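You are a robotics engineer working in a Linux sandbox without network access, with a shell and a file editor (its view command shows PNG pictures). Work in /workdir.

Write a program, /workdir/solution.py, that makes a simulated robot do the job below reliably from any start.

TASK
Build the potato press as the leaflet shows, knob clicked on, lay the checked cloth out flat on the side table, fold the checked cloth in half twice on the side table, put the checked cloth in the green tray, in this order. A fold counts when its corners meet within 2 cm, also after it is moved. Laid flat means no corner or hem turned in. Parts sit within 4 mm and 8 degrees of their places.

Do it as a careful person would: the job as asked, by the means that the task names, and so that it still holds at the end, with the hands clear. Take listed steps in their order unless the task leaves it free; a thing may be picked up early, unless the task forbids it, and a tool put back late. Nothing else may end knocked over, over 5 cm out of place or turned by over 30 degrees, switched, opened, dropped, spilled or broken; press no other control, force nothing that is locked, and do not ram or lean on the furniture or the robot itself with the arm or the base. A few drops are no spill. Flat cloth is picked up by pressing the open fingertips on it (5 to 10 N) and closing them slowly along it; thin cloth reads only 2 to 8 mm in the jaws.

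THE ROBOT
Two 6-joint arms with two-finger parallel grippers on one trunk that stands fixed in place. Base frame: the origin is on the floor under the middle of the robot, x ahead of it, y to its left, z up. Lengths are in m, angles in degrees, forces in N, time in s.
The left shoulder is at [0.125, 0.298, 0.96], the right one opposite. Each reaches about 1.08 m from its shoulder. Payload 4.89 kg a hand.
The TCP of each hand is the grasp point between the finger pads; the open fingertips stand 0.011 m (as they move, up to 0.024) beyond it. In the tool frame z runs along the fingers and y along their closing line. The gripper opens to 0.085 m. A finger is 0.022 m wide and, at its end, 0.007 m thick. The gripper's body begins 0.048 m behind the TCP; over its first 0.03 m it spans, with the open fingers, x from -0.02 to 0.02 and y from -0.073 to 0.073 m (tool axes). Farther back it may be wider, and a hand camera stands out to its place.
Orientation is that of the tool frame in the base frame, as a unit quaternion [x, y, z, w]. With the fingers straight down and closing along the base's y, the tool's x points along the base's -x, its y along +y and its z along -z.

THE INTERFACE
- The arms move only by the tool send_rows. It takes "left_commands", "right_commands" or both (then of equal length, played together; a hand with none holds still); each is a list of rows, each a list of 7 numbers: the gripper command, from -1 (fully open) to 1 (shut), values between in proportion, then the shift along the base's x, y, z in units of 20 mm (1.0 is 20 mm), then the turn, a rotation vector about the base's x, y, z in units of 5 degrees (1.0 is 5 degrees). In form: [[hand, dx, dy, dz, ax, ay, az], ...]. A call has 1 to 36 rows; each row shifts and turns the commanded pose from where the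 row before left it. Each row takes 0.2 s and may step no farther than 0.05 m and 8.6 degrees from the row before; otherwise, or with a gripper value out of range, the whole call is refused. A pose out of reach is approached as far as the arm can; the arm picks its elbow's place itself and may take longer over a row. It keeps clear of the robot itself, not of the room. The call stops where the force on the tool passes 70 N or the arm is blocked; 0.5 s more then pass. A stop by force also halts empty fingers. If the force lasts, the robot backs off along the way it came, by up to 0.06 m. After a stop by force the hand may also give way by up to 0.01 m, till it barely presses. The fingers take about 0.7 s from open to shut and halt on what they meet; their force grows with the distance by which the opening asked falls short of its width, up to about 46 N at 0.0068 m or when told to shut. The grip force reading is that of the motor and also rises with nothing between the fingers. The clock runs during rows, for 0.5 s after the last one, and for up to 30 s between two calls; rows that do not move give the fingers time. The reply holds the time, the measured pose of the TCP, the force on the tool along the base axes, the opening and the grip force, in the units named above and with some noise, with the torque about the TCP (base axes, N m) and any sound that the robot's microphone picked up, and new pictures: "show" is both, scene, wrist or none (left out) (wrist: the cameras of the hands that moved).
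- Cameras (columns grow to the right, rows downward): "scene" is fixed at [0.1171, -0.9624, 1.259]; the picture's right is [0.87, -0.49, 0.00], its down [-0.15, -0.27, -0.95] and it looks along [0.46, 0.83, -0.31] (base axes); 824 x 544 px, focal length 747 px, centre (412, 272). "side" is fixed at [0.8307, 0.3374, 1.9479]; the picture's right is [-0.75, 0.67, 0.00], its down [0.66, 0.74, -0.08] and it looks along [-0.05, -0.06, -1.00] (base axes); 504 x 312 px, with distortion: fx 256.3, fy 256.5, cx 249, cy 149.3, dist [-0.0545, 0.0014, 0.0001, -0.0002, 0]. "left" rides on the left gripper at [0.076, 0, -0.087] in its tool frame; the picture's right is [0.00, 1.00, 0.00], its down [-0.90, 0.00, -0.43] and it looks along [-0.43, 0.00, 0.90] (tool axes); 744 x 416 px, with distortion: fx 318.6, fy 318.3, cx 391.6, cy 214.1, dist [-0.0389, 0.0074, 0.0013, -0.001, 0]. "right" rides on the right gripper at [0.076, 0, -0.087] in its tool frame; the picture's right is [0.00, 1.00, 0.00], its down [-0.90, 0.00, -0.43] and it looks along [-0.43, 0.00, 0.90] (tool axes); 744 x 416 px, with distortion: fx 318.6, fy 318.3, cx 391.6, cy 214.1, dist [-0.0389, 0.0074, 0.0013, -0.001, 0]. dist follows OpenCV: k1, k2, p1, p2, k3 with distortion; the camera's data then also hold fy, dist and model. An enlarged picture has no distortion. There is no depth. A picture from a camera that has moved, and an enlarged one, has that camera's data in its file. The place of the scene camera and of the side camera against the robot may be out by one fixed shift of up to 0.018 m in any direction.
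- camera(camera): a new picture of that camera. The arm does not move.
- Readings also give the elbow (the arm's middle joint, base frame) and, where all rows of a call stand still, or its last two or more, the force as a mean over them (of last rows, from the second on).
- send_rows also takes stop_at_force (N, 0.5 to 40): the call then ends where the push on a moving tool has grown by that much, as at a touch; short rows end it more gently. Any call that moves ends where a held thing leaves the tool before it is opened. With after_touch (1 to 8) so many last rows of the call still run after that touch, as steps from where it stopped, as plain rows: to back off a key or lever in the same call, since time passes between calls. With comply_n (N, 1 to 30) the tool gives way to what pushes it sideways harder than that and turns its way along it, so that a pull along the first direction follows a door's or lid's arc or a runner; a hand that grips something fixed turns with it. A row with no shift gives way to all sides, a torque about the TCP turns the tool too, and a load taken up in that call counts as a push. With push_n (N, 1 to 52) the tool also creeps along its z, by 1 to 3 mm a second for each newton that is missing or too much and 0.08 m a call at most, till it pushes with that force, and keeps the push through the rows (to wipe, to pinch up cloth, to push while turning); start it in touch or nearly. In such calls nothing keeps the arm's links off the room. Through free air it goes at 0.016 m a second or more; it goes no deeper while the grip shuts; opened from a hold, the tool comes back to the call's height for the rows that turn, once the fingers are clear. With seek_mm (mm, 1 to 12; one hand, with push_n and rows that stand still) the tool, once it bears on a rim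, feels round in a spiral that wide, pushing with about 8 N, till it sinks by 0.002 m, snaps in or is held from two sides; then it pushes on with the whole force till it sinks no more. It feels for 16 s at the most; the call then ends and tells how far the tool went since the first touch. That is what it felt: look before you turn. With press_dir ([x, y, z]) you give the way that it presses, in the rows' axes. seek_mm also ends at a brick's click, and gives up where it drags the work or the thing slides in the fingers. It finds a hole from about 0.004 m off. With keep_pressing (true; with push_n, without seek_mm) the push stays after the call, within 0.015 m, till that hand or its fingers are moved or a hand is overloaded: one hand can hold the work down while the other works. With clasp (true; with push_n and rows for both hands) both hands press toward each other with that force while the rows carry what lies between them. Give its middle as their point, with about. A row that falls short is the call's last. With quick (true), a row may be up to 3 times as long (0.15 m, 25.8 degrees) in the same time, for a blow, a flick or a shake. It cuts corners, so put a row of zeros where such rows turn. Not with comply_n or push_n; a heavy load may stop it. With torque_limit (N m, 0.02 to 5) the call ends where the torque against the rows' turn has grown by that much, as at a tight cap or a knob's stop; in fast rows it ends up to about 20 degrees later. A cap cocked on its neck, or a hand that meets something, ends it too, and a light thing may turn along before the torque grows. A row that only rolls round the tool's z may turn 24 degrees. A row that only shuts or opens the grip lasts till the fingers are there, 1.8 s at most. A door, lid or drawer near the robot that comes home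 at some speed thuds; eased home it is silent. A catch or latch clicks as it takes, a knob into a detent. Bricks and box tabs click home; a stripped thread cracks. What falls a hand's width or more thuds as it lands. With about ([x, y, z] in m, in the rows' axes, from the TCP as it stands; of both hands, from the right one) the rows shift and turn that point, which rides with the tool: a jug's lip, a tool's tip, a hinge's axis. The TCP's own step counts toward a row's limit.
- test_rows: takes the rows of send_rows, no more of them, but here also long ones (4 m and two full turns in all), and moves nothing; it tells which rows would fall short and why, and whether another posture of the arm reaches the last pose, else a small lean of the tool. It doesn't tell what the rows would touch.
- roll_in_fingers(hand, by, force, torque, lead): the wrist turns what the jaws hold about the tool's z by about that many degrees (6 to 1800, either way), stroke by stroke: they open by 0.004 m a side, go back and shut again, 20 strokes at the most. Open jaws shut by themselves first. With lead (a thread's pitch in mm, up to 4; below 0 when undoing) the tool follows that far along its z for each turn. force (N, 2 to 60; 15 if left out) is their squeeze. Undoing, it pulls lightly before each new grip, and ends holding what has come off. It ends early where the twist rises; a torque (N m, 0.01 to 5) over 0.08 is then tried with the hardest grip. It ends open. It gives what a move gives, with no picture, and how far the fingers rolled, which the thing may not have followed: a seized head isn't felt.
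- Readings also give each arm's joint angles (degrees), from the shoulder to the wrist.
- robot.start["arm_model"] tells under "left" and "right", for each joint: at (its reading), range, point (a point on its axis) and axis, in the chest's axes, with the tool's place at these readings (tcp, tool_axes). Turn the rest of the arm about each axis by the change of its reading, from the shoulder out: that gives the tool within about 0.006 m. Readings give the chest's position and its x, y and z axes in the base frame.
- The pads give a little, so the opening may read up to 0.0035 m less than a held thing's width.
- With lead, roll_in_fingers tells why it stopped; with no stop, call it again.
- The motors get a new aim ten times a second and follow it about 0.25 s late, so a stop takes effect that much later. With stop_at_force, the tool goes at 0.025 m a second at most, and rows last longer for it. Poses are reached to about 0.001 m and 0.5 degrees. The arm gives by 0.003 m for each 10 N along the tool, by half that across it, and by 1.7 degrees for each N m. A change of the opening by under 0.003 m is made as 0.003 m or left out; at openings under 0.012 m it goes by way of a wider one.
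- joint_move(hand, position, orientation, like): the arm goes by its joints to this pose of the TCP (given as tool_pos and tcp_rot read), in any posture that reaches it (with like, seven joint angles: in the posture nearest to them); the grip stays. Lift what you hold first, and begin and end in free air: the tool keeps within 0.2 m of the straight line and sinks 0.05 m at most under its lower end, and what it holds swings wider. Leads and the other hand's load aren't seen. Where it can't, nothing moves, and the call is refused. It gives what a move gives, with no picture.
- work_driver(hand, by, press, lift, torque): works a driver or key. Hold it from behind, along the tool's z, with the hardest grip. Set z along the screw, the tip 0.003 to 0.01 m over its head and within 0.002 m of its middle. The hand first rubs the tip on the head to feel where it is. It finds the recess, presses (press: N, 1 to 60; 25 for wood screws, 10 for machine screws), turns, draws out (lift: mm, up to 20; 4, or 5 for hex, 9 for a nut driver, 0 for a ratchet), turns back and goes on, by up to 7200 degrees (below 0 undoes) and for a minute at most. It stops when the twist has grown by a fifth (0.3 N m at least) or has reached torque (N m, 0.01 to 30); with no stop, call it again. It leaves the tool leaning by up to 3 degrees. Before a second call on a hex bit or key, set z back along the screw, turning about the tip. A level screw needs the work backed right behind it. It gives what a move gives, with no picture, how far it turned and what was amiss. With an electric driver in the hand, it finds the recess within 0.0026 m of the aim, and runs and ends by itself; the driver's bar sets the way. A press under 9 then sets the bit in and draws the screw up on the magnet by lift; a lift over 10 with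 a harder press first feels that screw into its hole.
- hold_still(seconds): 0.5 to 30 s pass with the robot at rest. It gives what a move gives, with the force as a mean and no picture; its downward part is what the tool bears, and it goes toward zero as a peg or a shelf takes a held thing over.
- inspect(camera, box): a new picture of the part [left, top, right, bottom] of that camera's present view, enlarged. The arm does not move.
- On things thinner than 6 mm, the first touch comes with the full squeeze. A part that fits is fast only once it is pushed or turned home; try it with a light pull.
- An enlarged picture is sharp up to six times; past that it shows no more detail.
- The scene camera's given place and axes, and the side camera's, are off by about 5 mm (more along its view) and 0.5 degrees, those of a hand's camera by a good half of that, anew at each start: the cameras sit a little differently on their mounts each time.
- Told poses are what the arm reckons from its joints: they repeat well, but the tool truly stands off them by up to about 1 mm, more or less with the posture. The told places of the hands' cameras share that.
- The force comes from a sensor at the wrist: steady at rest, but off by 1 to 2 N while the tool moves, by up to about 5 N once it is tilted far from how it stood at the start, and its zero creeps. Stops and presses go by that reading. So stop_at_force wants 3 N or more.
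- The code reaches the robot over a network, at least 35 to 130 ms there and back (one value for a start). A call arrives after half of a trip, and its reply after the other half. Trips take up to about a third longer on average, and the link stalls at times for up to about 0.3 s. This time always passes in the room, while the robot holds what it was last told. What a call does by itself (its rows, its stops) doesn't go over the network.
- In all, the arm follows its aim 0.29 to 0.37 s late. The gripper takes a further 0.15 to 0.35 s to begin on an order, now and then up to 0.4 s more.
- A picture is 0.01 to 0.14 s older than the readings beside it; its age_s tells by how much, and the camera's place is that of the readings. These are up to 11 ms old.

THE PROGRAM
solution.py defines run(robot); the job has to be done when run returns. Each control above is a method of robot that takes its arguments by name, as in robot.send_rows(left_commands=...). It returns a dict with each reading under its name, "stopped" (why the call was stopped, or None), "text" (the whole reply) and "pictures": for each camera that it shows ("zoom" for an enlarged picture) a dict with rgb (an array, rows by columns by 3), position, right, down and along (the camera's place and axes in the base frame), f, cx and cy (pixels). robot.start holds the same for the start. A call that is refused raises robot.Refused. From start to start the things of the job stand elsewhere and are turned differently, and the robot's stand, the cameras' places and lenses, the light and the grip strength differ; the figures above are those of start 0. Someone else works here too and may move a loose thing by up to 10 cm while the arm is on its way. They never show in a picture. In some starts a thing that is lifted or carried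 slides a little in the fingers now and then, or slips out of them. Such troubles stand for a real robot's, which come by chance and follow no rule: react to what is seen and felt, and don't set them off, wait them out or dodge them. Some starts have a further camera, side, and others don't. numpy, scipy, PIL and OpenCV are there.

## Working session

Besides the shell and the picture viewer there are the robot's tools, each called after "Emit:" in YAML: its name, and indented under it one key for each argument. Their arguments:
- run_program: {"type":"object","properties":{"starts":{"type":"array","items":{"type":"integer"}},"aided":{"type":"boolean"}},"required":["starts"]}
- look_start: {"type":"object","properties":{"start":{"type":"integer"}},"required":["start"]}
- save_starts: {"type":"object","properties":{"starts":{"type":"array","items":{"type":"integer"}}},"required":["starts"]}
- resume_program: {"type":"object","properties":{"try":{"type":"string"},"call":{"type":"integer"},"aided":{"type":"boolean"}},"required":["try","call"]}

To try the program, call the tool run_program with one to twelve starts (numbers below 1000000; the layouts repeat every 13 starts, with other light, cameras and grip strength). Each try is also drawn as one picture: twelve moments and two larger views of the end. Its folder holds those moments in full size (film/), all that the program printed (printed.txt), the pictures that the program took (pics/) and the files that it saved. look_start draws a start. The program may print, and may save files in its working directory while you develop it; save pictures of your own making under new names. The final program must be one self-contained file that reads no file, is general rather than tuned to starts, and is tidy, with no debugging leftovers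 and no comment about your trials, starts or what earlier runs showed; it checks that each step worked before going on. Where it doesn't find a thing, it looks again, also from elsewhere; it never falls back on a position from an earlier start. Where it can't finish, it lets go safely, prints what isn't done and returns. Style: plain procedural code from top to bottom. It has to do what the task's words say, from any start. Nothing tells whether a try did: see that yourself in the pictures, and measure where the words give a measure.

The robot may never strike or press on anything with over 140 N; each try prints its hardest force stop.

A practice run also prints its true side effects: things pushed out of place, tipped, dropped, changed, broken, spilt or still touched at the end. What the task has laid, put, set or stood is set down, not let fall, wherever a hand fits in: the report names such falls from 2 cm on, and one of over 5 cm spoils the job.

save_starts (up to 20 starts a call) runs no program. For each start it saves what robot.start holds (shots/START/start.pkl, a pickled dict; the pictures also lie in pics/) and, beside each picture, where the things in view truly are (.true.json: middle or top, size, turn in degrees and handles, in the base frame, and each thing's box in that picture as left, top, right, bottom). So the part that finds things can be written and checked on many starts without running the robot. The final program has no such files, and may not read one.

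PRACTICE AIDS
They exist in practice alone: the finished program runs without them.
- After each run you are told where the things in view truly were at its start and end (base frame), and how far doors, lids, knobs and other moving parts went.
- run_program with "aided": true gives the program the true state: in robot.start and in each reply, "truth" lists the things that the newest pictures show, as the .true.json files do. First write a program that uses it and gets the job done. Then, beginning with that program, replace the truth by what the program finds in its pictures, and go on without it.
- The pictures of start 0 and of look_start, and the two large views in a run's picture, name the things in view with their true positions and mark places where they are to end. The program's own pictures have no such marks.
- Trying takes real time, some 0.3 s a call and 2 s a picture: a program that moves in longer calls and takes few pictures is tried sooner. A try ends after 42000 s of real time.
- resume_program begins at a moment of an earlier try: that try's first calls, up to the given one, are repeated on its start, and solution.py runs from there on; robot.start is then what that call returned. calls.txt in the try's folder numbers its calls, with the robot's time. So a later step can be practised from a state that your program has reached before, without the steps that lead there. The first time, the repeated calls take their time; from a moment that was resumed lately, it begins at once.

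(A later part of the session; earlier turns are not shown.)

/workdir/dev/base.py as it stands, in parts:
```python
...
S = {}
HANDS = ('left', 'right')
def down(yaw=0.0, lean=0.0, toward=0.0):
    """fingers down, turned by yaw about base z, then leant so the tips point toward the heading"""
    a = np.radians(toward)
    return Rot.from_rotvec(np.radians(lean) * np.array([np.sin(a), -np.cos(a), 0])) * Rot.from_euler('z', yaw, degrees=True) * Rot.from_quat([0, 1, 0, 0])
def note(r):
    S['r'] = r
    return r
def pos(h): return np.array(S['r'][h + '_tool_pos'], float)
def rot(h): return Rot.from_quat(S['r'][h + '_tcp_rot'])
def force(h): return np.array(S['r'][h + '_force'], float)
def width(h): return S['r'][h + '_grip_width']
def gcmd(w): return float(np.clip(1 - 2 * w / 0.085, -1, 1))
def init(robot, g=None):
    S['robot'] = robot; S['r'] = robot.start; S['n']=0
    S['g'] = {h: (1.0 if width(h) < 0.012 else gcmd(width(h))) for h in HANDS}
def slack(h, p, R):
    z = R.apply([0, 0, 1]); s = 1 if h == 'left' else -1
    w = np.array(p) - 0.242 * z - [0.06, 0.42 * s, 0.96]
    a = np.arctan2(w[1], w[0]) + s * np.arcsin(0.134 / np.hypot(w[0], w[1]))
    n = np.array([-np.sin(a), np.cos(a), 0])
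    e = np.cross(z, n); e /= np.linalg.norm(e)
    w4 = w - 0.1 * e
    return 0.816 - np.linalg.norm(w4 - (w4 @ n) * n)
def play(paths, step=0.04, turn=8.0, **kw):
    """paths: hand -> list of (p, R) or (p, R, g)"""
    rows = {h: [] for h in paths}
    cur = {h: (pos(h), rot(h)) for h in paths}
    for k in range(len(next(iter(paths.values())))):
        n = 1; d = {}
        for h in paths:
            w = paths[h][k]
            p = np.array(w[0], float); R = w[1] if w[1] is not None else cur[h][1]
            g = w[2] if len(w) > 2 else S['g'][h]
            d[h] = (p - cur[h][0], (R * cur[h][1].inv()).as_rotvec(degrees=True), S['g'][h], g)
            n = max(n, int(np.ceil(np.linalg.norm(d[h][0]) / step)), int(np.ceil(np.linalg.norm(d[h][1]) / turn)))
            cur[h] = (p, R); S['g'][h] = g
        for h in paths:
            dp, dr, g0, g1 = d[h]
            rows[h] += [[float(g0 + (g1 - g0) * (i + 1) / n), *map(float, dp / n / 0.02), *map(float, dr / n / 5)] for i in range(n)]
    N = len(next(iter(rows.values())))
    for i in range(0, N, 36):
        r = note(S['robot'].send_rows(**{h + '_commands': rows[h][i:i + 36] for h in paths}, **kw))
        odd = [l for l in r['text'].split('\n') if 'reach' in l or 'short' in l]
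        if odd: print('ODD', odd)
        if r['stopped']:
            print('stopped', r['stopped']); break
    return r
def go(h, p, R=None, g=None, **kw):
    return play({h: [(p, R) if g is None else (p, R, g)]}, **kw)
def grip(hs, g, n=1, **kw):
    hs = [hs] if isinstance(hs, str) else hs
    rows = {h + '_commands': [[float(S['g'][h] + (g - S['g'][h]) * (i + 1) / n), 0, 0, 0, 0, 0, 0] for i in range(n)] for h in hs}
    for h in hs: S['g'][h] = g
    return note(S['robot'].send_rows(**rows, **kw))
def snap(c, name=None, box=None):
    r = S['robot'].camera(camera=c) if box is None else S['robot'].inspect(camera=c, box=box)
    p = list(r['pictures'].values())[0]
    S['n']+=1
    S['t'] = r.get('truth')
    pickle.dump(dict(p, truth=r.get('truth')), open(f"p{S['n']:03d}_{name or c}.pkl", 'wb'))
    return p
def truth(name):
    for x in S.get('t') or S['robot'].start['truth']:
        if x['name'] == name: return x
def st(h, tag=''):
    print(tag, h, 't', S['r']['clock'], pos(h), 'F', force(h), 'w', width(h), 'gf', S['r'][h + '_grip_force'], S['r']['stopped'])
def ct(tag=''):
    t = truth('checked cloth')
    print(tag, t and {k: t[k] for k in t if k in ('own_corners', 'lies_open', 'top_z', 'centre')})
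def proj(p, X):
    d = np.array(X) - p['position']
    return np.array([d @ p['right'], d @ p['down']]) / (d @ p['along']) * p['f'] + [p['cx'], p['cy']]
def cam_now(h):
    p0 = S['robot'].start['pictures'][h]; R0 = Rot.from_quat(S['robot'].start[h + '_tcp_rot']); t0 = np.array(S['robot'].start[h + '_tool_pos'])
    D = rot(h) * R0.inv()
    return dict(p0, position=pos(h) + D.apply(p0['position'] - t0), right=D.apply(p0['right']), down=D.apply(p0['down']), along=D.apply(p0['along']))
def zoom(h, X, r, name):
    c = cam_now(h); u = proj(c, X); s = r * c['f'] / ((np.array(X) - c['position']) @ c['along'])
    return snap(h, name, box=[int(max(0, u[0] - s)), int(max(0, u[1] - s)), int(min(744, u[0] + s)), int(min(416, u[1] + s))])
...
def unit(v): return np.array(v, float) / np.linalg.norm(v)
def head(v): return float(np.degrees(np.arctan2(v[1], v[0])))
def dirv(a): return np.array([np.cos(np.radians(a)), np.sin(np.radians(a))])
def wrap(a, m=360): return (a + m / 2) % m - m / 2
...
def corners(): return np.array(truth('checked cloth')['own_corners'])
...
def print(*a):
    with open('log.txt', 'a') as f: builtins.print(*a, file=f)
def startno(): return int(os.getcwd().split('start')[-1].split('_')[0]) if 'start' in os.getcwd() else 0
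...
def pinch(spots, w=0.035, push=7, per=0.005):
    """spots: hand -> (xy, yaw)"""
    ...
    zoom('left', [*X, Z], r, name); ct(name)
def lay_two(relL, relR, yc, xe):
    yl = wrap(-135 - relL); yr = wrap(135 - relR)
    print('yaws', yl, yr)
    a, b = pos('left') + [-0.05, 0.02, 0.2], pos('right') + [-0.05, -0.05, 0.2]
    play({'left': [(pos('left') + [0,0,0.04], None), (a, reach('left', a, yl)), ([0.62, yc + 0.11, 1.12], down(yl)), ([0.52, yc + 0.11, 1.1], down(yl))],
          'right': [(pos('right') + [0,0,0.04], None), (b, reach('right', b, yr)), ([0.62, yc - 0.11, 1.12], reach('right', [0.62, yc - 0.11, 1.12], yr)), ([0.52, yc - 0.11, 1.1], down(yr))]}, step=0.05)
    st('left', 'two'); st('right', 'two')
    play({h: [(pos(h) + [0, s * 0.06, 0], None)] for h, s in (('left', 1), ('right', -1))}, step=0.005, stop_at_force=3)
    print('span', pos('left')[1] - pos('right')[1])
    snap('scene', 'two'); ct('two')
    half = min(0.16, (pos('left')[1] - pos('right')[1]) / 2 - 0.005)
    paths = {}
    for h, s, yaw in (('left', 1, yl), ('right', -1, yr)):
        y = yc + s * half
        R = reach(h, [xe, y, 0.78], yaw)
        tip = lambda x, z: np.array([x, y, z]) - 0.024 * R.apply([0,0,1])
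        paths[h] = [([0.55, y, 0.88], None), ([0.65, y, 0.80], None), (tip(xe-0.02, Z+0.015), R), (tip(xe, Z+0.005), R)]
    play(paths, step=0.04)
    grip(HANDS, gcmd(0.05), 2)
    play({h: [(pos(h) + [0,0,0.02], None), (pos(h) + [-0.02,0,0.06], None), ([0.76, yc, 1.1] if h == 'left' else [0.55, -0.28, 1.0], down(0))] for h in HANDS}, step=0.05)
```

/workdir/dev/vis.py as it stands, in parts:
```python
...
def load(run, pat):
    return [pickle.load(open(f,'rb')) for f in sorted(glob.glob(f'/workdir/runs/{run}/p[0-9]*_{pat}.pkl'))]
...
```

View /workdir/m.png

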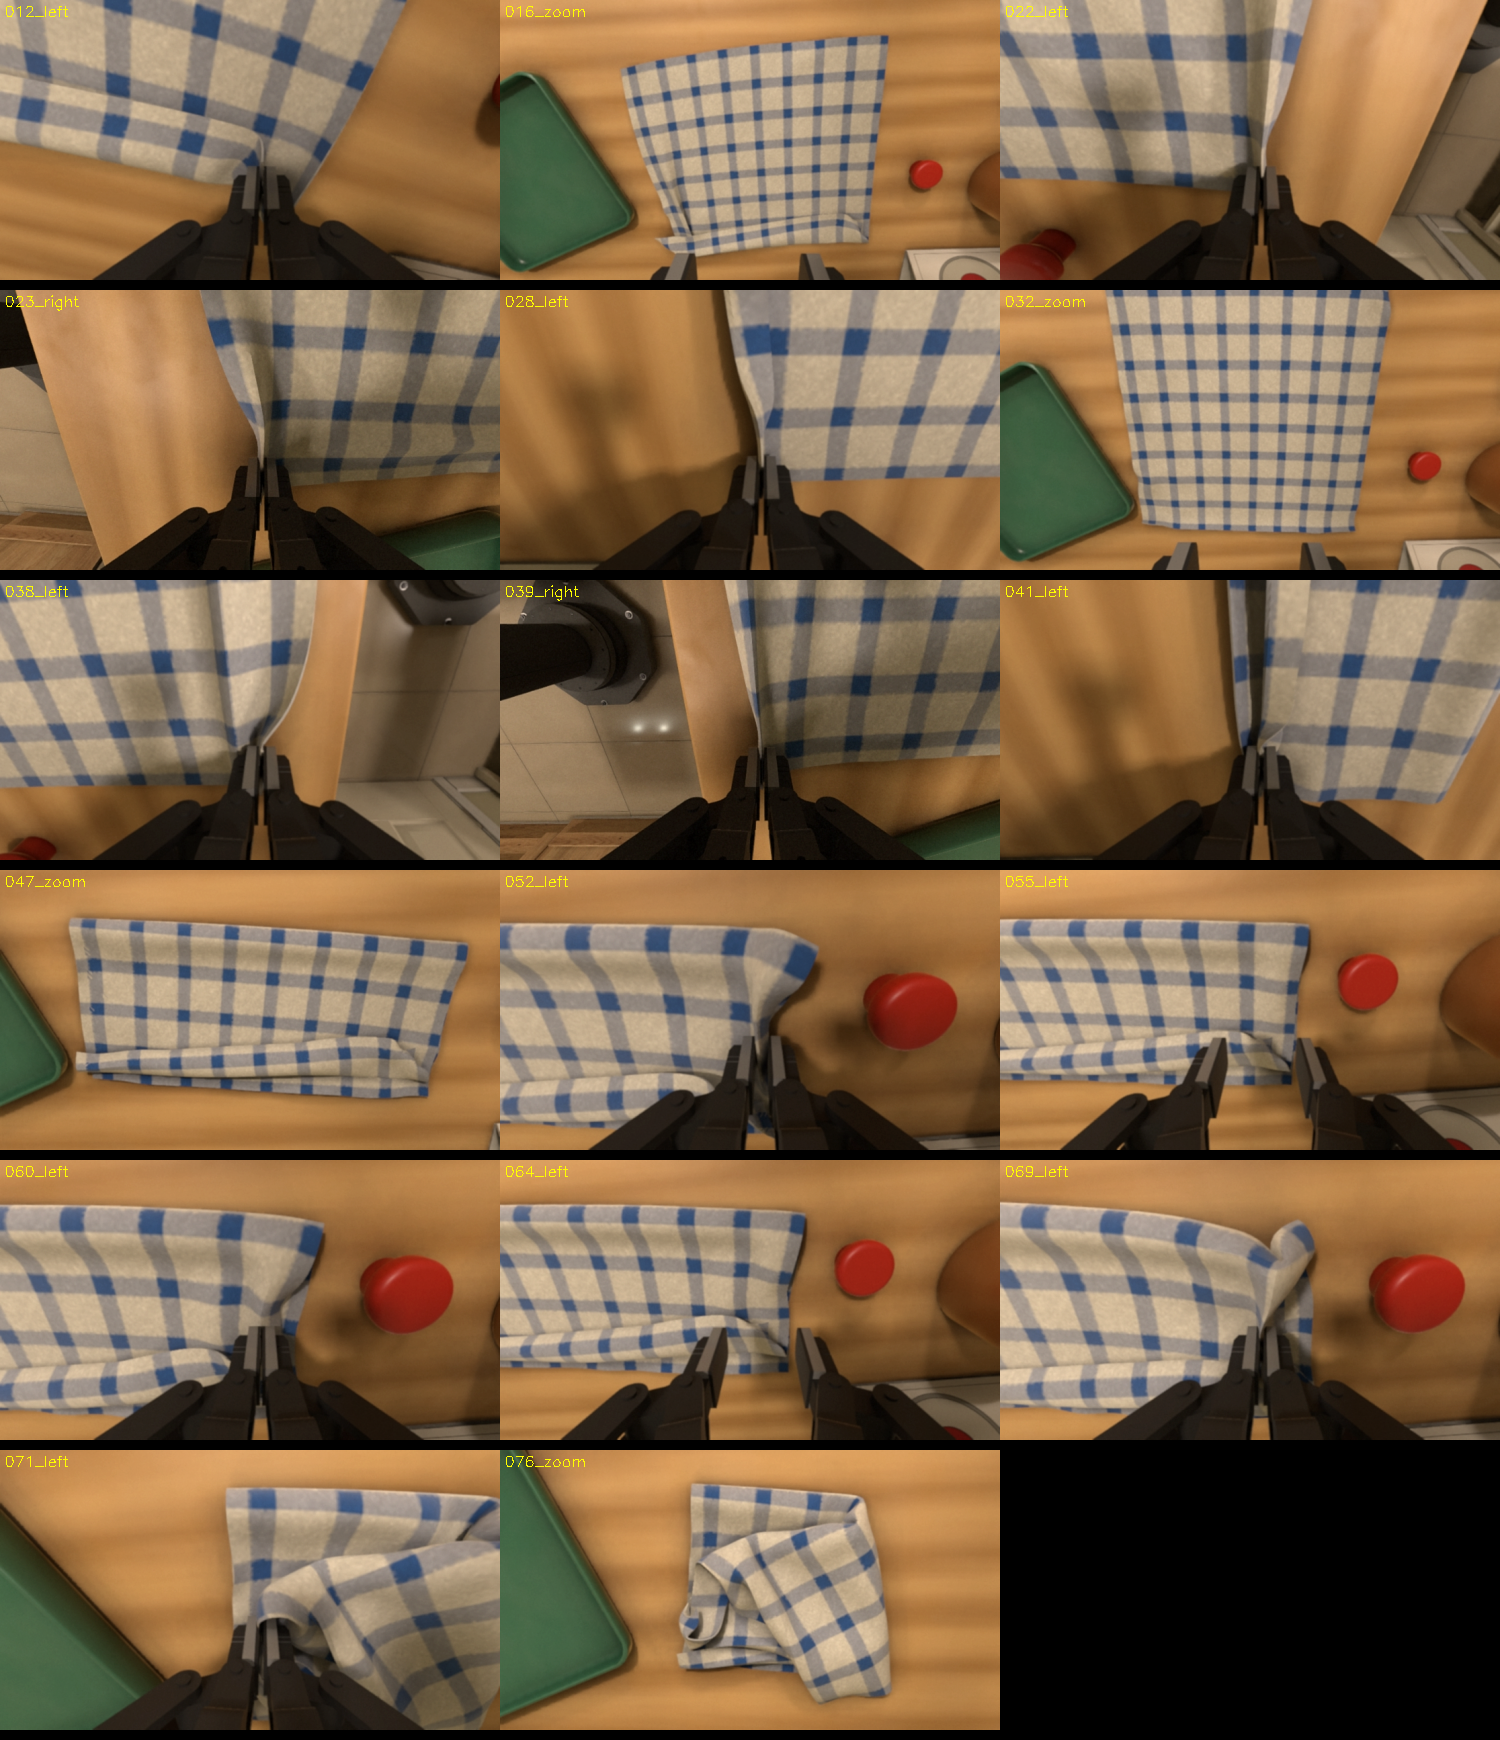

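```bash
cd /workdir && cat > dev/mock.py <<'EOF'
"""dry run: kinematics only, static pictures"""
import sys, pickle, json, numpy as np, os, importlib.util, copy
from scipy.spatial.transform import Rotation as Rot
class Robot:
    class Refused(Exception): pass
    def __init__(s, n, flat):
        s.start = pickle.load(open(f'/workdir/shots/{n}/start.pkl', 'rb'))
        T = {}
        for c in ('scene', 'side', 'left', 'right'):
            f = f'/workdir/shots/{n}/pics/000_{c}.true.json'
            if os.path.exists(f):
                for t in json.load(open(f))['things']: T[t['name']] = t
        if flat:
            T['checked cloth'].update(own_corners=[[.625,.02,.741],[.95,.02,.741],[.95,.345,.741],[.625,.345,.741]], lies_open=1.0)
        s.start['truth'] = list(T.values()); s.r = dict(s.start); s.r['stopped'] = None; s.r['text'] = ''; s.calls = 0
    def send_rows(s, left_commands=None, right_commands=None, **kw):
        r = s.r = dict(s.r); s.calls += 1
        if left_commands and right_commands: assert len(left_commands) == len(right_commands)
        for h, rows in (('left', left_commands), ('right', right_commands)):
            if not rows: continue
            assert 1 <= len(rows) <= 36; json.dumps(rows); k = 3 if kw.get('quick') else 1
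            p = np.array(r[h + '_tool_pos']); R = Rot.from_quat(r[h + '_tcp_rot'])
            for w in rows:
                assert -1 <= w[0] <= 1 and np.linalg.norm(w[1:4]) * .02 <= .05 * k + 1e-9 and np.linalg.norm(w[4:]) * 5 <= 8.6 * k, w
                p = p + np.array(w[1:4]) * .02; R = Rot.from_rotvec(np.array(w[4:]) * 5, degrees=True) * R
                if hasattr(M, 'slack') and M.slack(h, p, R) < 0: print('REACH', s.calls, h, p.round(3), round(M.slack(h, p, R), 3))
            r[h + '_tool_pos'] = p.tolist(); r[h + '_tcp_rot'] = R.as_quat().tolist()
            r[h + '_grip_width'] = max(0.002, (1 - rows[-1][0]) * .0425); r[h + '_grip_force'] = 45; r[h + '_mean force'] = [0, 0, 0]
        r['clock'] += 0.5 + 0.2 * len(left_commands or right_commands)
        return r
    def test_rows(s, **kw): return dict(s.r)
    def hold_still(s, seconds): return dict(s.r)
    def camera(s, camera): return dict(s.r, pictures={camera: s.start['pictures'][camera]})
    def inspect(s, camera, box):
        assert box[0] < box[2] and box[1] < box[3], box
        return dict(s.r, pictures={'zoom': s.start['pictures'][camera]})
n = int(sys.argv[1]); d = f'/tmp/mock_start{n}'; os.system(f'rm -rf {d}; mkdir -p {d}'); os.chdir(d)
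sp = importlib.util.spec_from_file_location('sol', '/workdir/solution.py'); M = importlib.util.module_from_spec(sp); sp.loader.exec_module(M)
R = Robot(n % 13, len(sys.argv) > 2); M.run(R); print('calls', R.calls, 'clock', R.r['clock'])
EOF
python3 - <<'EOF'
import re
s=open('/workdir/dev/base.py').read()
s=s.replace("if 'reach' in l or 'short' in l]","if 'reach' in l or 'short' in l or 'meet' in l]")
s=s.replace("""    S['g'] = {h: (1.0""","""    S['m'] = {}
    for h in HANDS:
        p0 = robot.start.get('pictures', {}).get(h) or robot.camera(camera=h)['pictures'][h]
        S['m'][h] = (p0, rot(h), pos(h))
    S['g'] = {h: (1.0""")
s=s.replace("""    p0 = S['robot'].start['pictures'][h]; R0 = Rot.from_quat(S['robot'].start[h + '_tcp_rot']); t0 = np.array(S['robot'].start[h + '_tool_pos'])""","""    p0, R0, t0 = S['m'][h]""")
s=s[:s.index('def lay_two')]
s+='''def szoom(X, r, name):
    if 'scene' not in S: S['scene'] = S['robot'].start.get('pictures', {}).get('scene') or S['robot'].camera(camera='scene')['pictures']['scene']
    c = S['scene']; u = proj(c, X); s = r * c['f'] / ((np.array(X) - c['position']) @ c['along']); H, W = c['rgb'].shape[:2]
    b = [int(max(0, u[0] - s)), int(max(0, u[1] - s * .66)), int(min(W, u[0] + s)), int(min(H, u[1] + s * .66))]
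    return snap('scene', name, box=b if b[2] > b[0] + 20 and b[3] > b[1] + 20 else None)
def tip(h): return pos(h) + 0.024 * rot(h).apply([0, 0, 1])
def at(p, R, *g): return (np.array(p, float) - 0.024 * R.apply([0, 0, 1]), R, *g)
def atr(h, p, yaw, *g):
    t = head(np.array(p[:2]) - [0.06, 0.42 if h == 'left' else -0.42])
    for lean in range(0, 60, 2):
        w = at(p, down(yaw, lean, t), *g)
        if slack(h, w[0], w[1]) > 0.012: break
    return w
SG = {'left': 1, 'right': -1}
'''
open('/workdir/dev/base.py','w').write(s)
EOF
cat > dev/e7.py <<'EOF'
STARTS = [0,1,3,8,13,14,16,21,26,27,29,34]
PARK = ([0.55, -0.28, 1.0], down(0))
def pinch2(spots, ws, push=7, per=0.005):
    """spots: hand -> (xy, R)"""
    play({h: [at([*p, Z + dz], R, gcmd(ws)) for dz in (0.08, 0.03, 0.014, 0.005)] for h, (p, R) in spots.items()}, step=0.05)
    gs = [gcmd(ws)] * 2 + [gcmd(x) for x in np.arange(ws - per, 0.0115, -per)] + [1.0] * 3
    t = S['r']['clock']
    note(S['robot'].send_rows(**{h + '_commands': [[float(g), 0,0,0,0,0,0] for g in gs] for h in spots}, push_n=push, press_dir=[0,0,-1]))
    for h in spots:
        S['g'][h] = 1.0; st(h, 'pinch %.1fs' % (S['r']['clock'] - t))
def near_corners():
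    c = corners(); o = np.argsort(c[:,0]); near = sorted(o[:2], key=lambda i: -c[i,1])
    out = {}
    for h, i, j in ((HANDS[0], *near), (HANDS[1], *near[::-1])):
        v = unit((c[j] - c[i])[:2]); u = np.array([-v[1], v[0]]); u *= np.sign(u[0])
        out[h] = (c[i,:2] + 0.013 * v, u)
    return out
def corner_pinch():
    done = {}
    for w, o in ((0.035, -0.005), (0.045, -0.002), (0.045, 0.008)):
        f = {h: v for h, v in near_corners().items() if h not in done}
        spots = {h: (p + (o + w / 2) * d, head(d) - 90 * SG[h]) for h, (p, d) in f.items()}
        pinch(spots, w)
        play({h: [(pos(h) + [0, 0, 0.015], None)] for h in spots}, step=0.015)
        for h in spots:
            ok = 0.0009 < width(h) < 0.0062
            print('TRIAL', h, w, o, ok, width(h), S['r'][h + '_grip_force'])
            if ok: done[h] = 1
            else:
                grip(h, gcmd(0.04)); go(h, pos(h) + [0, 0, 0.05]); snap(h, 'miss')
        if len(done) == 2: return True
def hang(yaws, yc, s0, z):
    play({h: [atr(h, tip(h) + [-0.03, 0, 0.15], yaws[h]), atr(h, [0.62, yc + SG[h] * s0, z + 0.02], yaws[h]), atr(h, [0.54, yc + SG[h] * s0, z], yaws[h])] for h in HANDS}, step=0.05)
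def stretch(half):
    s0 = (tip('left')[1] - tip('right')[1]) / 2
    play({h: [(pos(h) + [0, SG[h] * (half - s0), 0], None)] for h in HANDS}, step=0.005, stop_at_force=6)
    s = (tip('left')[1] - tip('right')[1]) / 2
    print('span', 2 * s, width('left'), width('right'), force('left'), force('right'))
    return s - 0.005 * bool(S['r']['stopped'])
def drag(yaws, yc, half, xe, dz, name, step=0.05):
    play({h: [atr(h, [x, yc + SG[h] * half, z], yaws[h]) for x, z in ((0.55, 0.84), (0.64, 0.78), (xe - 0.02, Z + dz + 0.008), (xe, Z + dz))] for h in HANDS}, step=step)
    szoom([xe - 0.08, yc, Z + 0.03], 0.22, name + 'laid'); ct(name + 'laid')
    grip(HANDS, gcmd(0.04), 1)
    p = {h: [(pos(h) + [0, 0, z], None) for z in (0.012, 0.03, 0.07)] for h in HANDS}
    p['left'].append(([xe - 0.16 if xe > 0.85 else xe - 0.08, yc, 1.1 if xe > 0.85 else 1.0], down(0))); p['right'].append(PARK)
    play(p, step=0.05)
    zoom('left', [xe - 0.16 if xe > 0.85 else xe - 0.07, yc, Z], 0.21 if xe > 0.85 else 0.13, name); ct(name)
def run(robot):
    init(robot)
    idx = STARTS.index(startno())
    W1 = [0.04, 0.05, 0.035][idx % 3]; W2 = [0.045, 0.06, 0.08, 0.06][idx // 3]; P2 = 14 if idx // 3 == 3 else 7
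    print('start', startno(), W1, W2, P2)
    c = corners(); m = np.array(truth('checked cloth')['centre'])
    tr = truth('cloth tray'); a = np.radians(tr['yaw'] % 90); ty = tr['top'][1] + 0.115 * (np.cos(a) + np.sin(a)) - 0.008
    yc = ty + 0.016 + 0.165
    d = unit((m - c[3])[:2]); yl = wrap(head(d) + 90, 180); relL = head(d) - yl
    p = c[3,:2] + 0.016 * d
    play({'left': [([p[0]-0.05, p[1], 0.95], down(yl), gcmd(0.045))], 'right': [([0.6,0.0,1.0], down(20))]}, step=0.05)
    d = unit((m - c[0])[:2] * [1, 0.5]); yr = 0.5 * (head(d) + 35)
    pinch({'left': (p, yl)}, 0.04)
    pinch({'right': (c[0,:2] + 0.015 * d, yr)}, 0.04)
    yaws = {'left': wrap(-70 - relL), 'right': 50}
    hang(yaws, yc, 0.11, 1.06); half = stretch(0.155)
    drag(yaws, yc, half, 0.94, 0.007, 'flat')
    Y = {'left': -90, 'right': 90}
    for k in range(3):
        c = corners(); sides = np.linalg.norm(c - np.roll(c, 1, 0), axis=1)
        print('sides', sides.round(3), truth('checked cloth')['lies_open'])
        if sides.min() > 0.305 and truth('checked cloth')['lies_open'] > 0.93: break
        if k == 2 or truth('checked cloth')['lies_open'] < 0.5 or not corner_pinch(): return
        hang(Y, yc, 0.13, 1.06); half = stretch(0.152)
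        drag(Y, yc, half, 0.925, 0.007, 'flat')
    c = corners()[:, :2]; o = np.argsort(c[:,0]); near = sorted(o[:2], key=lambda i: -c[i,1]); far = sorted(o[2:], key=lambda i: -c[i,1])
    mid = {h: (c[near[i]] + c[far[i]]) / 2 for i, h in enumerate(HANDS)}
    v = unit(mid['left'] - mid['right']); u = np.array([v[1], -v[0]])
    for k in range(2):
        pinch({h: (mid[h] - SG[h] * 0.014 * v, head(u) + Y[h]) for h in HANDS}, W1 + 0.01 * k)
        play({h: [(pos(h) + [0, 0, 0.02], None)] for h in HANDS}, step=0.02)
        print('F1PINCH', width('left'), width('right'))
        if min(width(h) for h in HANDS) > 0.0009: break
        grip(HANDS, gcmd(0.05))
    else: return
    half = (tip('left')[1] - tip('right')[1]) / 2
    play({h: [atr(h, [tip(h)[0], yc + SG[h] * half, 0.93], Y[h]), atr(h, [0.55, yc + SG[h] * half, 0.92], Y[h])] for h in HANDS}, step=0.04)
    szoom([0.55, yc, 0.85], 0.22, 'f1hang')
    drag(Y, yc, half, 0.77, 0.008, 'f1', 0.03)
    c1 = corners(); print('GAPS1', (c1[near] - c1[far]).round(3).tolist())
    c = corners()[:, :2]
    l = c[[near[0], far[0]]].mean(0); r = c[[near[1], far[1]]].mean(0); v = unit(l - r); u = np.array([v[1], -v[0]])
    gap = abs(((c[near] - c[far]) @ u).mean())
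    m = (l + r) / 2; spots = {'right': m + (0.014 + gap / 2) * u, 'left': m + (0.158 - 0.018) * u}
    Rs = {'right': down(head(u), 12, head(u)), 'left': down(head(u) - 180)}
    play({'left': [([0.82, yc + 0.05, 0.95], down(-90)), at([*spots['left'], 0.88], Rs['left'])], 'right': [([0.55, yc - 0.2, 0.95], down(0)), at([*(spots['right'] - [0.03, 0.03]), 0.88], Rs['right'])]}, step=0.05)
    pinch2({h: (spots[h], Rs[h]) for h in HANDS}, W2, P2)
    play({h: [(pos(h) + [0, 0, 0.03], None)] for h in HANDS}, step=0.015)
    print('F2PINCH', width('left'), width('right')); snap('right', 'f2p'); snap('left', 'f2p')
    half = np.linalg.norm(spots['left'] - spots['right']) / 2; m = (spots['left'] + spots['right']) / 2
    path = {h: [] for h in HANDS}
    for t in (0, 0.25, 0.5, 0.75, 1):
        a = head(u) * (1 - t) + 90 * t; mm = m * (1 - t) + np.array([0.6, yc - 0.03]) * t
        for h in HANDS:
            path[h].append(at([*(mm + SG[h] * half * dirv(a)), 0.93], down(a - 180 * (h == 'left'), 12 * (1 - t) * (h == 'right'), a)))
    for h in HANDS: path[h].append(at([0.55, yc - 0.03 + SG[h] * half, 0.92], down(Y[h])))
    play(path, step=0.04)
    szoom([0.55, yc, 0.85], 0.22, 'f2hang'); ct('f2hang')
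    over = [0.025, 0.035][idx % 2]
    drag(Y, yc - 0.03, half, 0.6 - over + 0.158 - W2 / 2, 0.012, 'f2', 0.03)
    c = corners(); print('GAPS2', (c - c.mean(0)).round(3).tolist())
    szoom([0.62, yc, Z], 0.15, 'f2side')
    yc -= 0.03
    def low(h, x, z, lean, *g): return at([x, yc + SG[h] * half, z], down(Y[h], lean, 0), *g)
    play({h: [at([0.6, yc + SG[h] * 0.12, 0.92], down(Y[h], 30, 0), gcmd(0.07)), low(h, 0.54, 0.78, 80), low(h, 0.55, 0.732, 80), low(h, 0.596, 0.732, 80)] for h in HANDS}, step=0.04)
    snap('left', 'clamp0'); snap('right', 'clamp0')
    play({h: [low(h, 0.596, 0.739, 80, gcmd(0.04)), low(h, 0.597, 0.745, 80, gcmd(0.02)), low(h, 0.597, 0.746, 80, 1.0)] for h in HANDS}, step=0.003)
    grip(HANDS, 1.0, 1)
    print('CLAMP', width('left'), width('right')); snap('left', 'clamp1'); snap('right', 'clamp1')
    play({h: [low(h, 0.6, 0.77, 75), low(h, 0.66, 0.94, 35)] for h in HANDS}, step=0.04)
    szoom([0.66, yc, 0.85], 0.22, 'carry'); ct('carry')
    T = np.array(tr['top'][:2]); best = None
    for a in (tr['yaw'] % 90 - 90, tr['yaw'] % 90):
        d = dirv(a); n = dirv(a + 90); path = {}
        for h in HANDS:
            path[h] = []
            for s, z, l0 in ((0.06, 0.19, 30), (0.085, 0.15, 30), (0.02, 0.085, 30), (-0.04, 0.03, 25), (-0.062, 0.012, 20)):
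                for lean in range(l0, 60, 3):
                    w = at([*(T + s * d + SG[h] * half * n), 0.744 + z], down(a + Y[h], lean, a))
                    if slack(h, *w) > 0.01: break
                path[h].append(w)
        sc = min(slack(h, *w) for h in HANDS for w in path[h]); sc = min(sc, 0.01) - abs(a - 20) * 1e-4
        if best is None or sc > best[0]: best = (sc, a, path)
    print('tray', best[:2]); a = best[1]
    path = {h: [at([*((T + [0.66, yc]) / 2 + SG[h] * half * dirv(a / 2 + 90)), 0.95], down(a / 2 + Y[h], 35, a / 2))] + best[2][h] for h in HANDS}
    play(path, step=0.03)
    szoom([*T, Z + 0.03], 0.2, 'intray')
    grip(HANDS, gcmd(0.02), 1)
    p = {h: [(pos(h) - s * rot(h).apply([0, 0, 1]), None) for s in (0.02, 0.04, 0.1)] for h in HANDS}
    p['left'].append(([0.6, 0.3, 1.05], down(0))); p['right'].append(atr('right', [T[0] - 0.05, T[1], 0.98], 0))
    play(p, step=0.04)
    zoom('right', [*T, Z], 0.16, 'end'); ct('end')
    c = corners(); print('GAPS3', (c - c.mean(0)).round(3).tolist())
EOF
cat dev/base.py dev/e7.py > solution.py; for s in 0 1 3 8; do python3 dev/mock.py $s flat | tail -8; grep tray /tmp/mock_start$s/log.txt | grep -v centre; done
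```

```text
REACH 22 right [0.839 0.158 0.954] -0.037
REACH 22 right [0.812 0.151 0.954] -0.015
REACH 30 left [ 0.946 -0.206  0.947] -0.013
REACH 30 left [ 0.952 -0.217  0.927] -0.024
REACH 30 left [ 0.959 -0.227  0.907] -0.035
REACH 30 left [ 0.951 -0.214  0.892] -0.022
REACH 30 left [ 0.942 -0.201  0.876] -0.01
calls 32 clock 82.40000000000002
tray (np.float64(-0.04276653598534061), -58.0)
REACH 22 right [0.932 0.182 0.915] -0.112
REACH 22 right [0.923 0.182 0.953] -0.113
REACH 22 right [0.895 0.174 0.954] -0.086
REACH 22 right [0.867 0.166 0.954] -0.061
REACH 22 right [0.839 0.158 0.954] -0.037
REACH 22 right [0.812 0.15  0.954] -0.015
REACH 30 left [ 0.912 -0.229  0.907] -0.004
calls 32 clock 83.20000000000003
tray (np.float64(-0.012754812534096542), -65.0)
REACH 22 right [0.932 0.182 0.915] -0.112
REACH 22 right [0.923 0.182 0.953] -0.113
REACH 22 right [0.895 0.177 0.954] -0.088
REACH 22 right [0.867 0.171 0.954] -0.064
REACH 22 right [0.839 0.165 0.954] -0.041
REACH 22 right [0.812 0.159 0.954] -0.02
REACH 22 right [0.785 0.154 0.954] -0.001
calls 32 clock 81.20000000000002
tray (0.0053, -27.0)
REACH 22 right [0.941 0.182 0.876] -0.113
REACH 22 right [0.932 0.182 0.915] -0.112
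REACH 22 right [0.923 0.182 0.953] -0.113
REACH 22 right [0.895 0.175 0.954] -0.087
REACH 22 right [0.867 0.168 0.954] -0.063
REACH 22 right [0.839 0.161 0.954] -0.039
REACH 22 right [0.812 0.155 0.954] -0.018
calls 32 clock 81.60000000000001
tray (0.0054, -26.0)
```

```bash
cd /workdir && cat > /tmp/t.py <<'EOF'
import sys,json,glob; sys.path.insert(0,'/workdir/dev')
from base import *
import builtins; print=builtins.print
def need(h,p,R0):
    t = np.radians(head(np.array(p[:2]) - [0.06, 0.42*SG[h]]))
    for lean in range(0,70,2):
        R = Rot.from_rotvec(np.radians(lean) * np.array([np.sin(t), -np.cos(t), 0]))*R0
        if slack(h,*at(p,R))>0.01: return lean
    return 99
for L in range(13):
    T={}
    for f in glob.glob(f'/workdir/shots/{L}/pics/*.true.json'):
        for t in json.load(open(f))['things']: T[t['name']]=t
    tr=T['cloth tray']; c=np.array(tr['top'][:2]); out=[]
    for a in (tr['yaw']%90-90, tr['yaw']%90):
        d=dirv(a); n=dirv(a+90)
        for sgn in (1,-1):
            out.append((a,sgn,[max(need(h,[*(c+sgn*s*d+SG[h]*0.065*n),0.744+z],down(0)) for s,z in ((0.08,0.15),(-0.062,0.012))) for h in HANDS]))
    print(L,c,out)
EOF
python3 /tmp/t.py
```

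```text
0 [ 0.909 -0.182] [(-58.0, 1, [99, 0]), (-58.0, -1, [99, 0]), (32.0, 1, [28, 18]), (32.0, -1, [22, 12])]
1 [ 0.868 -0.178] [(-65.0, 1, [99, 0]), (-65.0, -1, [99, 0]), (25.0, 1, [22, 10]), (25.0, -1, [16, 2])]
2 [ 0.865 -0.165] [(-71.0, 1, [62, 0]), (-71.0, -1, [99, 0]), (19.0, 1, [22, 8]), (19.0, -1, [16, 0])]
3 [ 0.848 -0.153] [(-27.0, 1, [36, 0]), (-27.0, -1, [28, 0]), (63.0, 1, [2, 10]), (63.0, -1, [8, 2])]
4 [ 0.889 -0.061] [(-7.0, 1, [26, 12]), (-7.0, -1, [20, 4]), (83.0, 1, [4, 24]), (83.0, -1, [10, 18])]
5 [ 0.894 -0.114] [(-9.0, 1, [34, 10]), (-9.0, -1, [28, 2]), (81.0, 1, [10, 20]), (81.0, -1, [16, 14])]
6 [ 0.792 -0.116] [(-65.0, 1, [26, 0]), (-65.0, -1, [20, 0]), (25.0, 1, [2, 0]), (25.0, -1, [0, 0])]
7 [ 0.826 -0.07 ] [(-14.0, 1, [16, 0]), (-14.0, -1, [10, 0]), (76.0, 1, [0, 12]), (76.0, -1, [0, 4])]
8 [ 0.858 -0.165] [(-26.0, 1, [40, 0]), (-26.0, -1, [34, 0]), (64.0, 1, [6, 10]), (64.0, -1, [12, 4])]
9 [ 0.839 -0.081] [(-4.0, 1, [18, 2]), (-4.0, -1, [10, 0]), (86.0, 1, [0, 12]), (86.0, -1, [6, 6])]
10 [ 0.891 -0.086] [(-9.0, 1, [30, 10]), (-9.0, -1, [24, 2]), (81.0, 1, [6, 22]), (81.0, -1, [12, 16])]
11 [ 0.838 -0.102] [(-30.0, 1, [28, 0]), (-30.0, -1, [20, 0]), (60.0, 1, [0, 12]), (60.0, -1, [0, 4])]
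12 [ 0.925 -0.111] [(-69.0, 1, [99, 0]), (-69.0, -1, [99, 0]), (21.0, 1, [28, 24]), (21.0, -1, [22, 16])]
```

```bash
cd /workdir && python3 - <<'EOF'
s=open('dev/e7.py').read()
a=s.index("    T = np.array(tr['top'][:2]); best = None"); b=s.index("    play(path, step=0.03)\n    szoom([*T")
s=s[:a]+'''    T = np.array(tr['top'][:2]); a = (tr['yaw'] + 10) % 90 - 10; d = dirv(a); n = dirv(a + 90)
    path = {h: [atb(h, [*((T + [0.66, yc]) / 2 + SG[h] * half * dirv(a / 2 + 90)), 0.95], down(a / 2 + Y[h], 20, a / 2))] for h in HANDS}
    for h in HANDS:
        for s, z in ((0.06, 0.19), (0.085, 0.15), (0.02, 0.085), (-0.04, 0.03), (-0.062, 0.012)):
            path[h].append(atb(h, [*(T + s * d + SG[h] * half * n), 0.744 + z], down(a + Y[h], 15, a)))
'''+s[b:]
open('dev/e7.py','w').write(s)
open('dev/base.py','a').write('''def atb(h, p, R0, *g):
    t = np.radians(head(np.array(p[:2]) - [0.06, 0.42 * SG[h]]))
    for lean in range(0, 60, 2):
        w = at(p, Rot.from_rotvec(np.radians(lean) * np.array([np.sin(t), -np.cos(t), 0])) * R0, *g)
        if slack(h, w[0], w[1]) > 0.012: break
    return w
''')
EOF
cat dev/base.py dev/e7.py > solution.py; for s in 0 1 3 8; do python3 dev/mock.py $s flat | grep -v "REACH 2[0-2]" | tail -8; done; python3 dev/mock.py 0 | tail -3
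```

```text
REACH 18 right [0.897 0.136 0.907] -0.059
REACH 18 right [0.929 0.153 0.903] -0.09
REACH 19 right [0.944 0.168 0.873] -0.106
REACH 19 right [0.959 0.182 0.843] -0.123
REACH 19 right [0.959 0.182 0.793] -0.119
REACH 19 right [0.959 0.182 0.777] -0.119
REACH 19 right [0.959 0.182 0.768] -0.118
calls 32 clock 81.60000000000002
REACH 18 right [0.897 0.135 0.907] -0.059
REACH 18 right [0.929 0.153 0.903] -0.09
REACH 19 right [0.944 0.168 0.873] -0.106
REACH 19 right [0.959 0.182 0.843] -0.123
REACH 19 right [0.959 0.182 0.793] -0.119
REACH 19 right [0.959 0.182 0.777] -0.119
REACH 19 right [0.959 0.182 0.768] -0.118
calls 32 clock 81.80000000000003
REACH 18 right [0.897 0.138 0.907] -0.06
REACH 18 right [0.929 0.153 0.903] -0.09
REACH 19 right [0.944 0.168 0.873] -0.106
REACH 19 right [0.959 0.182 0.843] -0.123
REACH 19 right [0.959 0.182 0.793] -0.119
REACH 19 right [0.959 0.182 0.777] -0.119
REACH 19 right [0.959 0.182 0.768] -0.118
calls 32 clock 82.00000000000001
REACH 18 right [0.897 0.137 0.907] -0.06
REACH 18 right [0.929 0.152 0.903] -0.09
REACH 19 right [0.944 0.167 0.873] -0.106
REACH 19 right [0.959 0.182 0.843] -0.123
REACH 19 right [0.959 0.182 0.793] -0.119
REACH 19 right [0.959 0.182 0.777] -0.119
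REACH 19 right [0.959 0.182 0.768] -0.118
calls 32 clock 82.4
calls 10 clock 24.400000000000002
```

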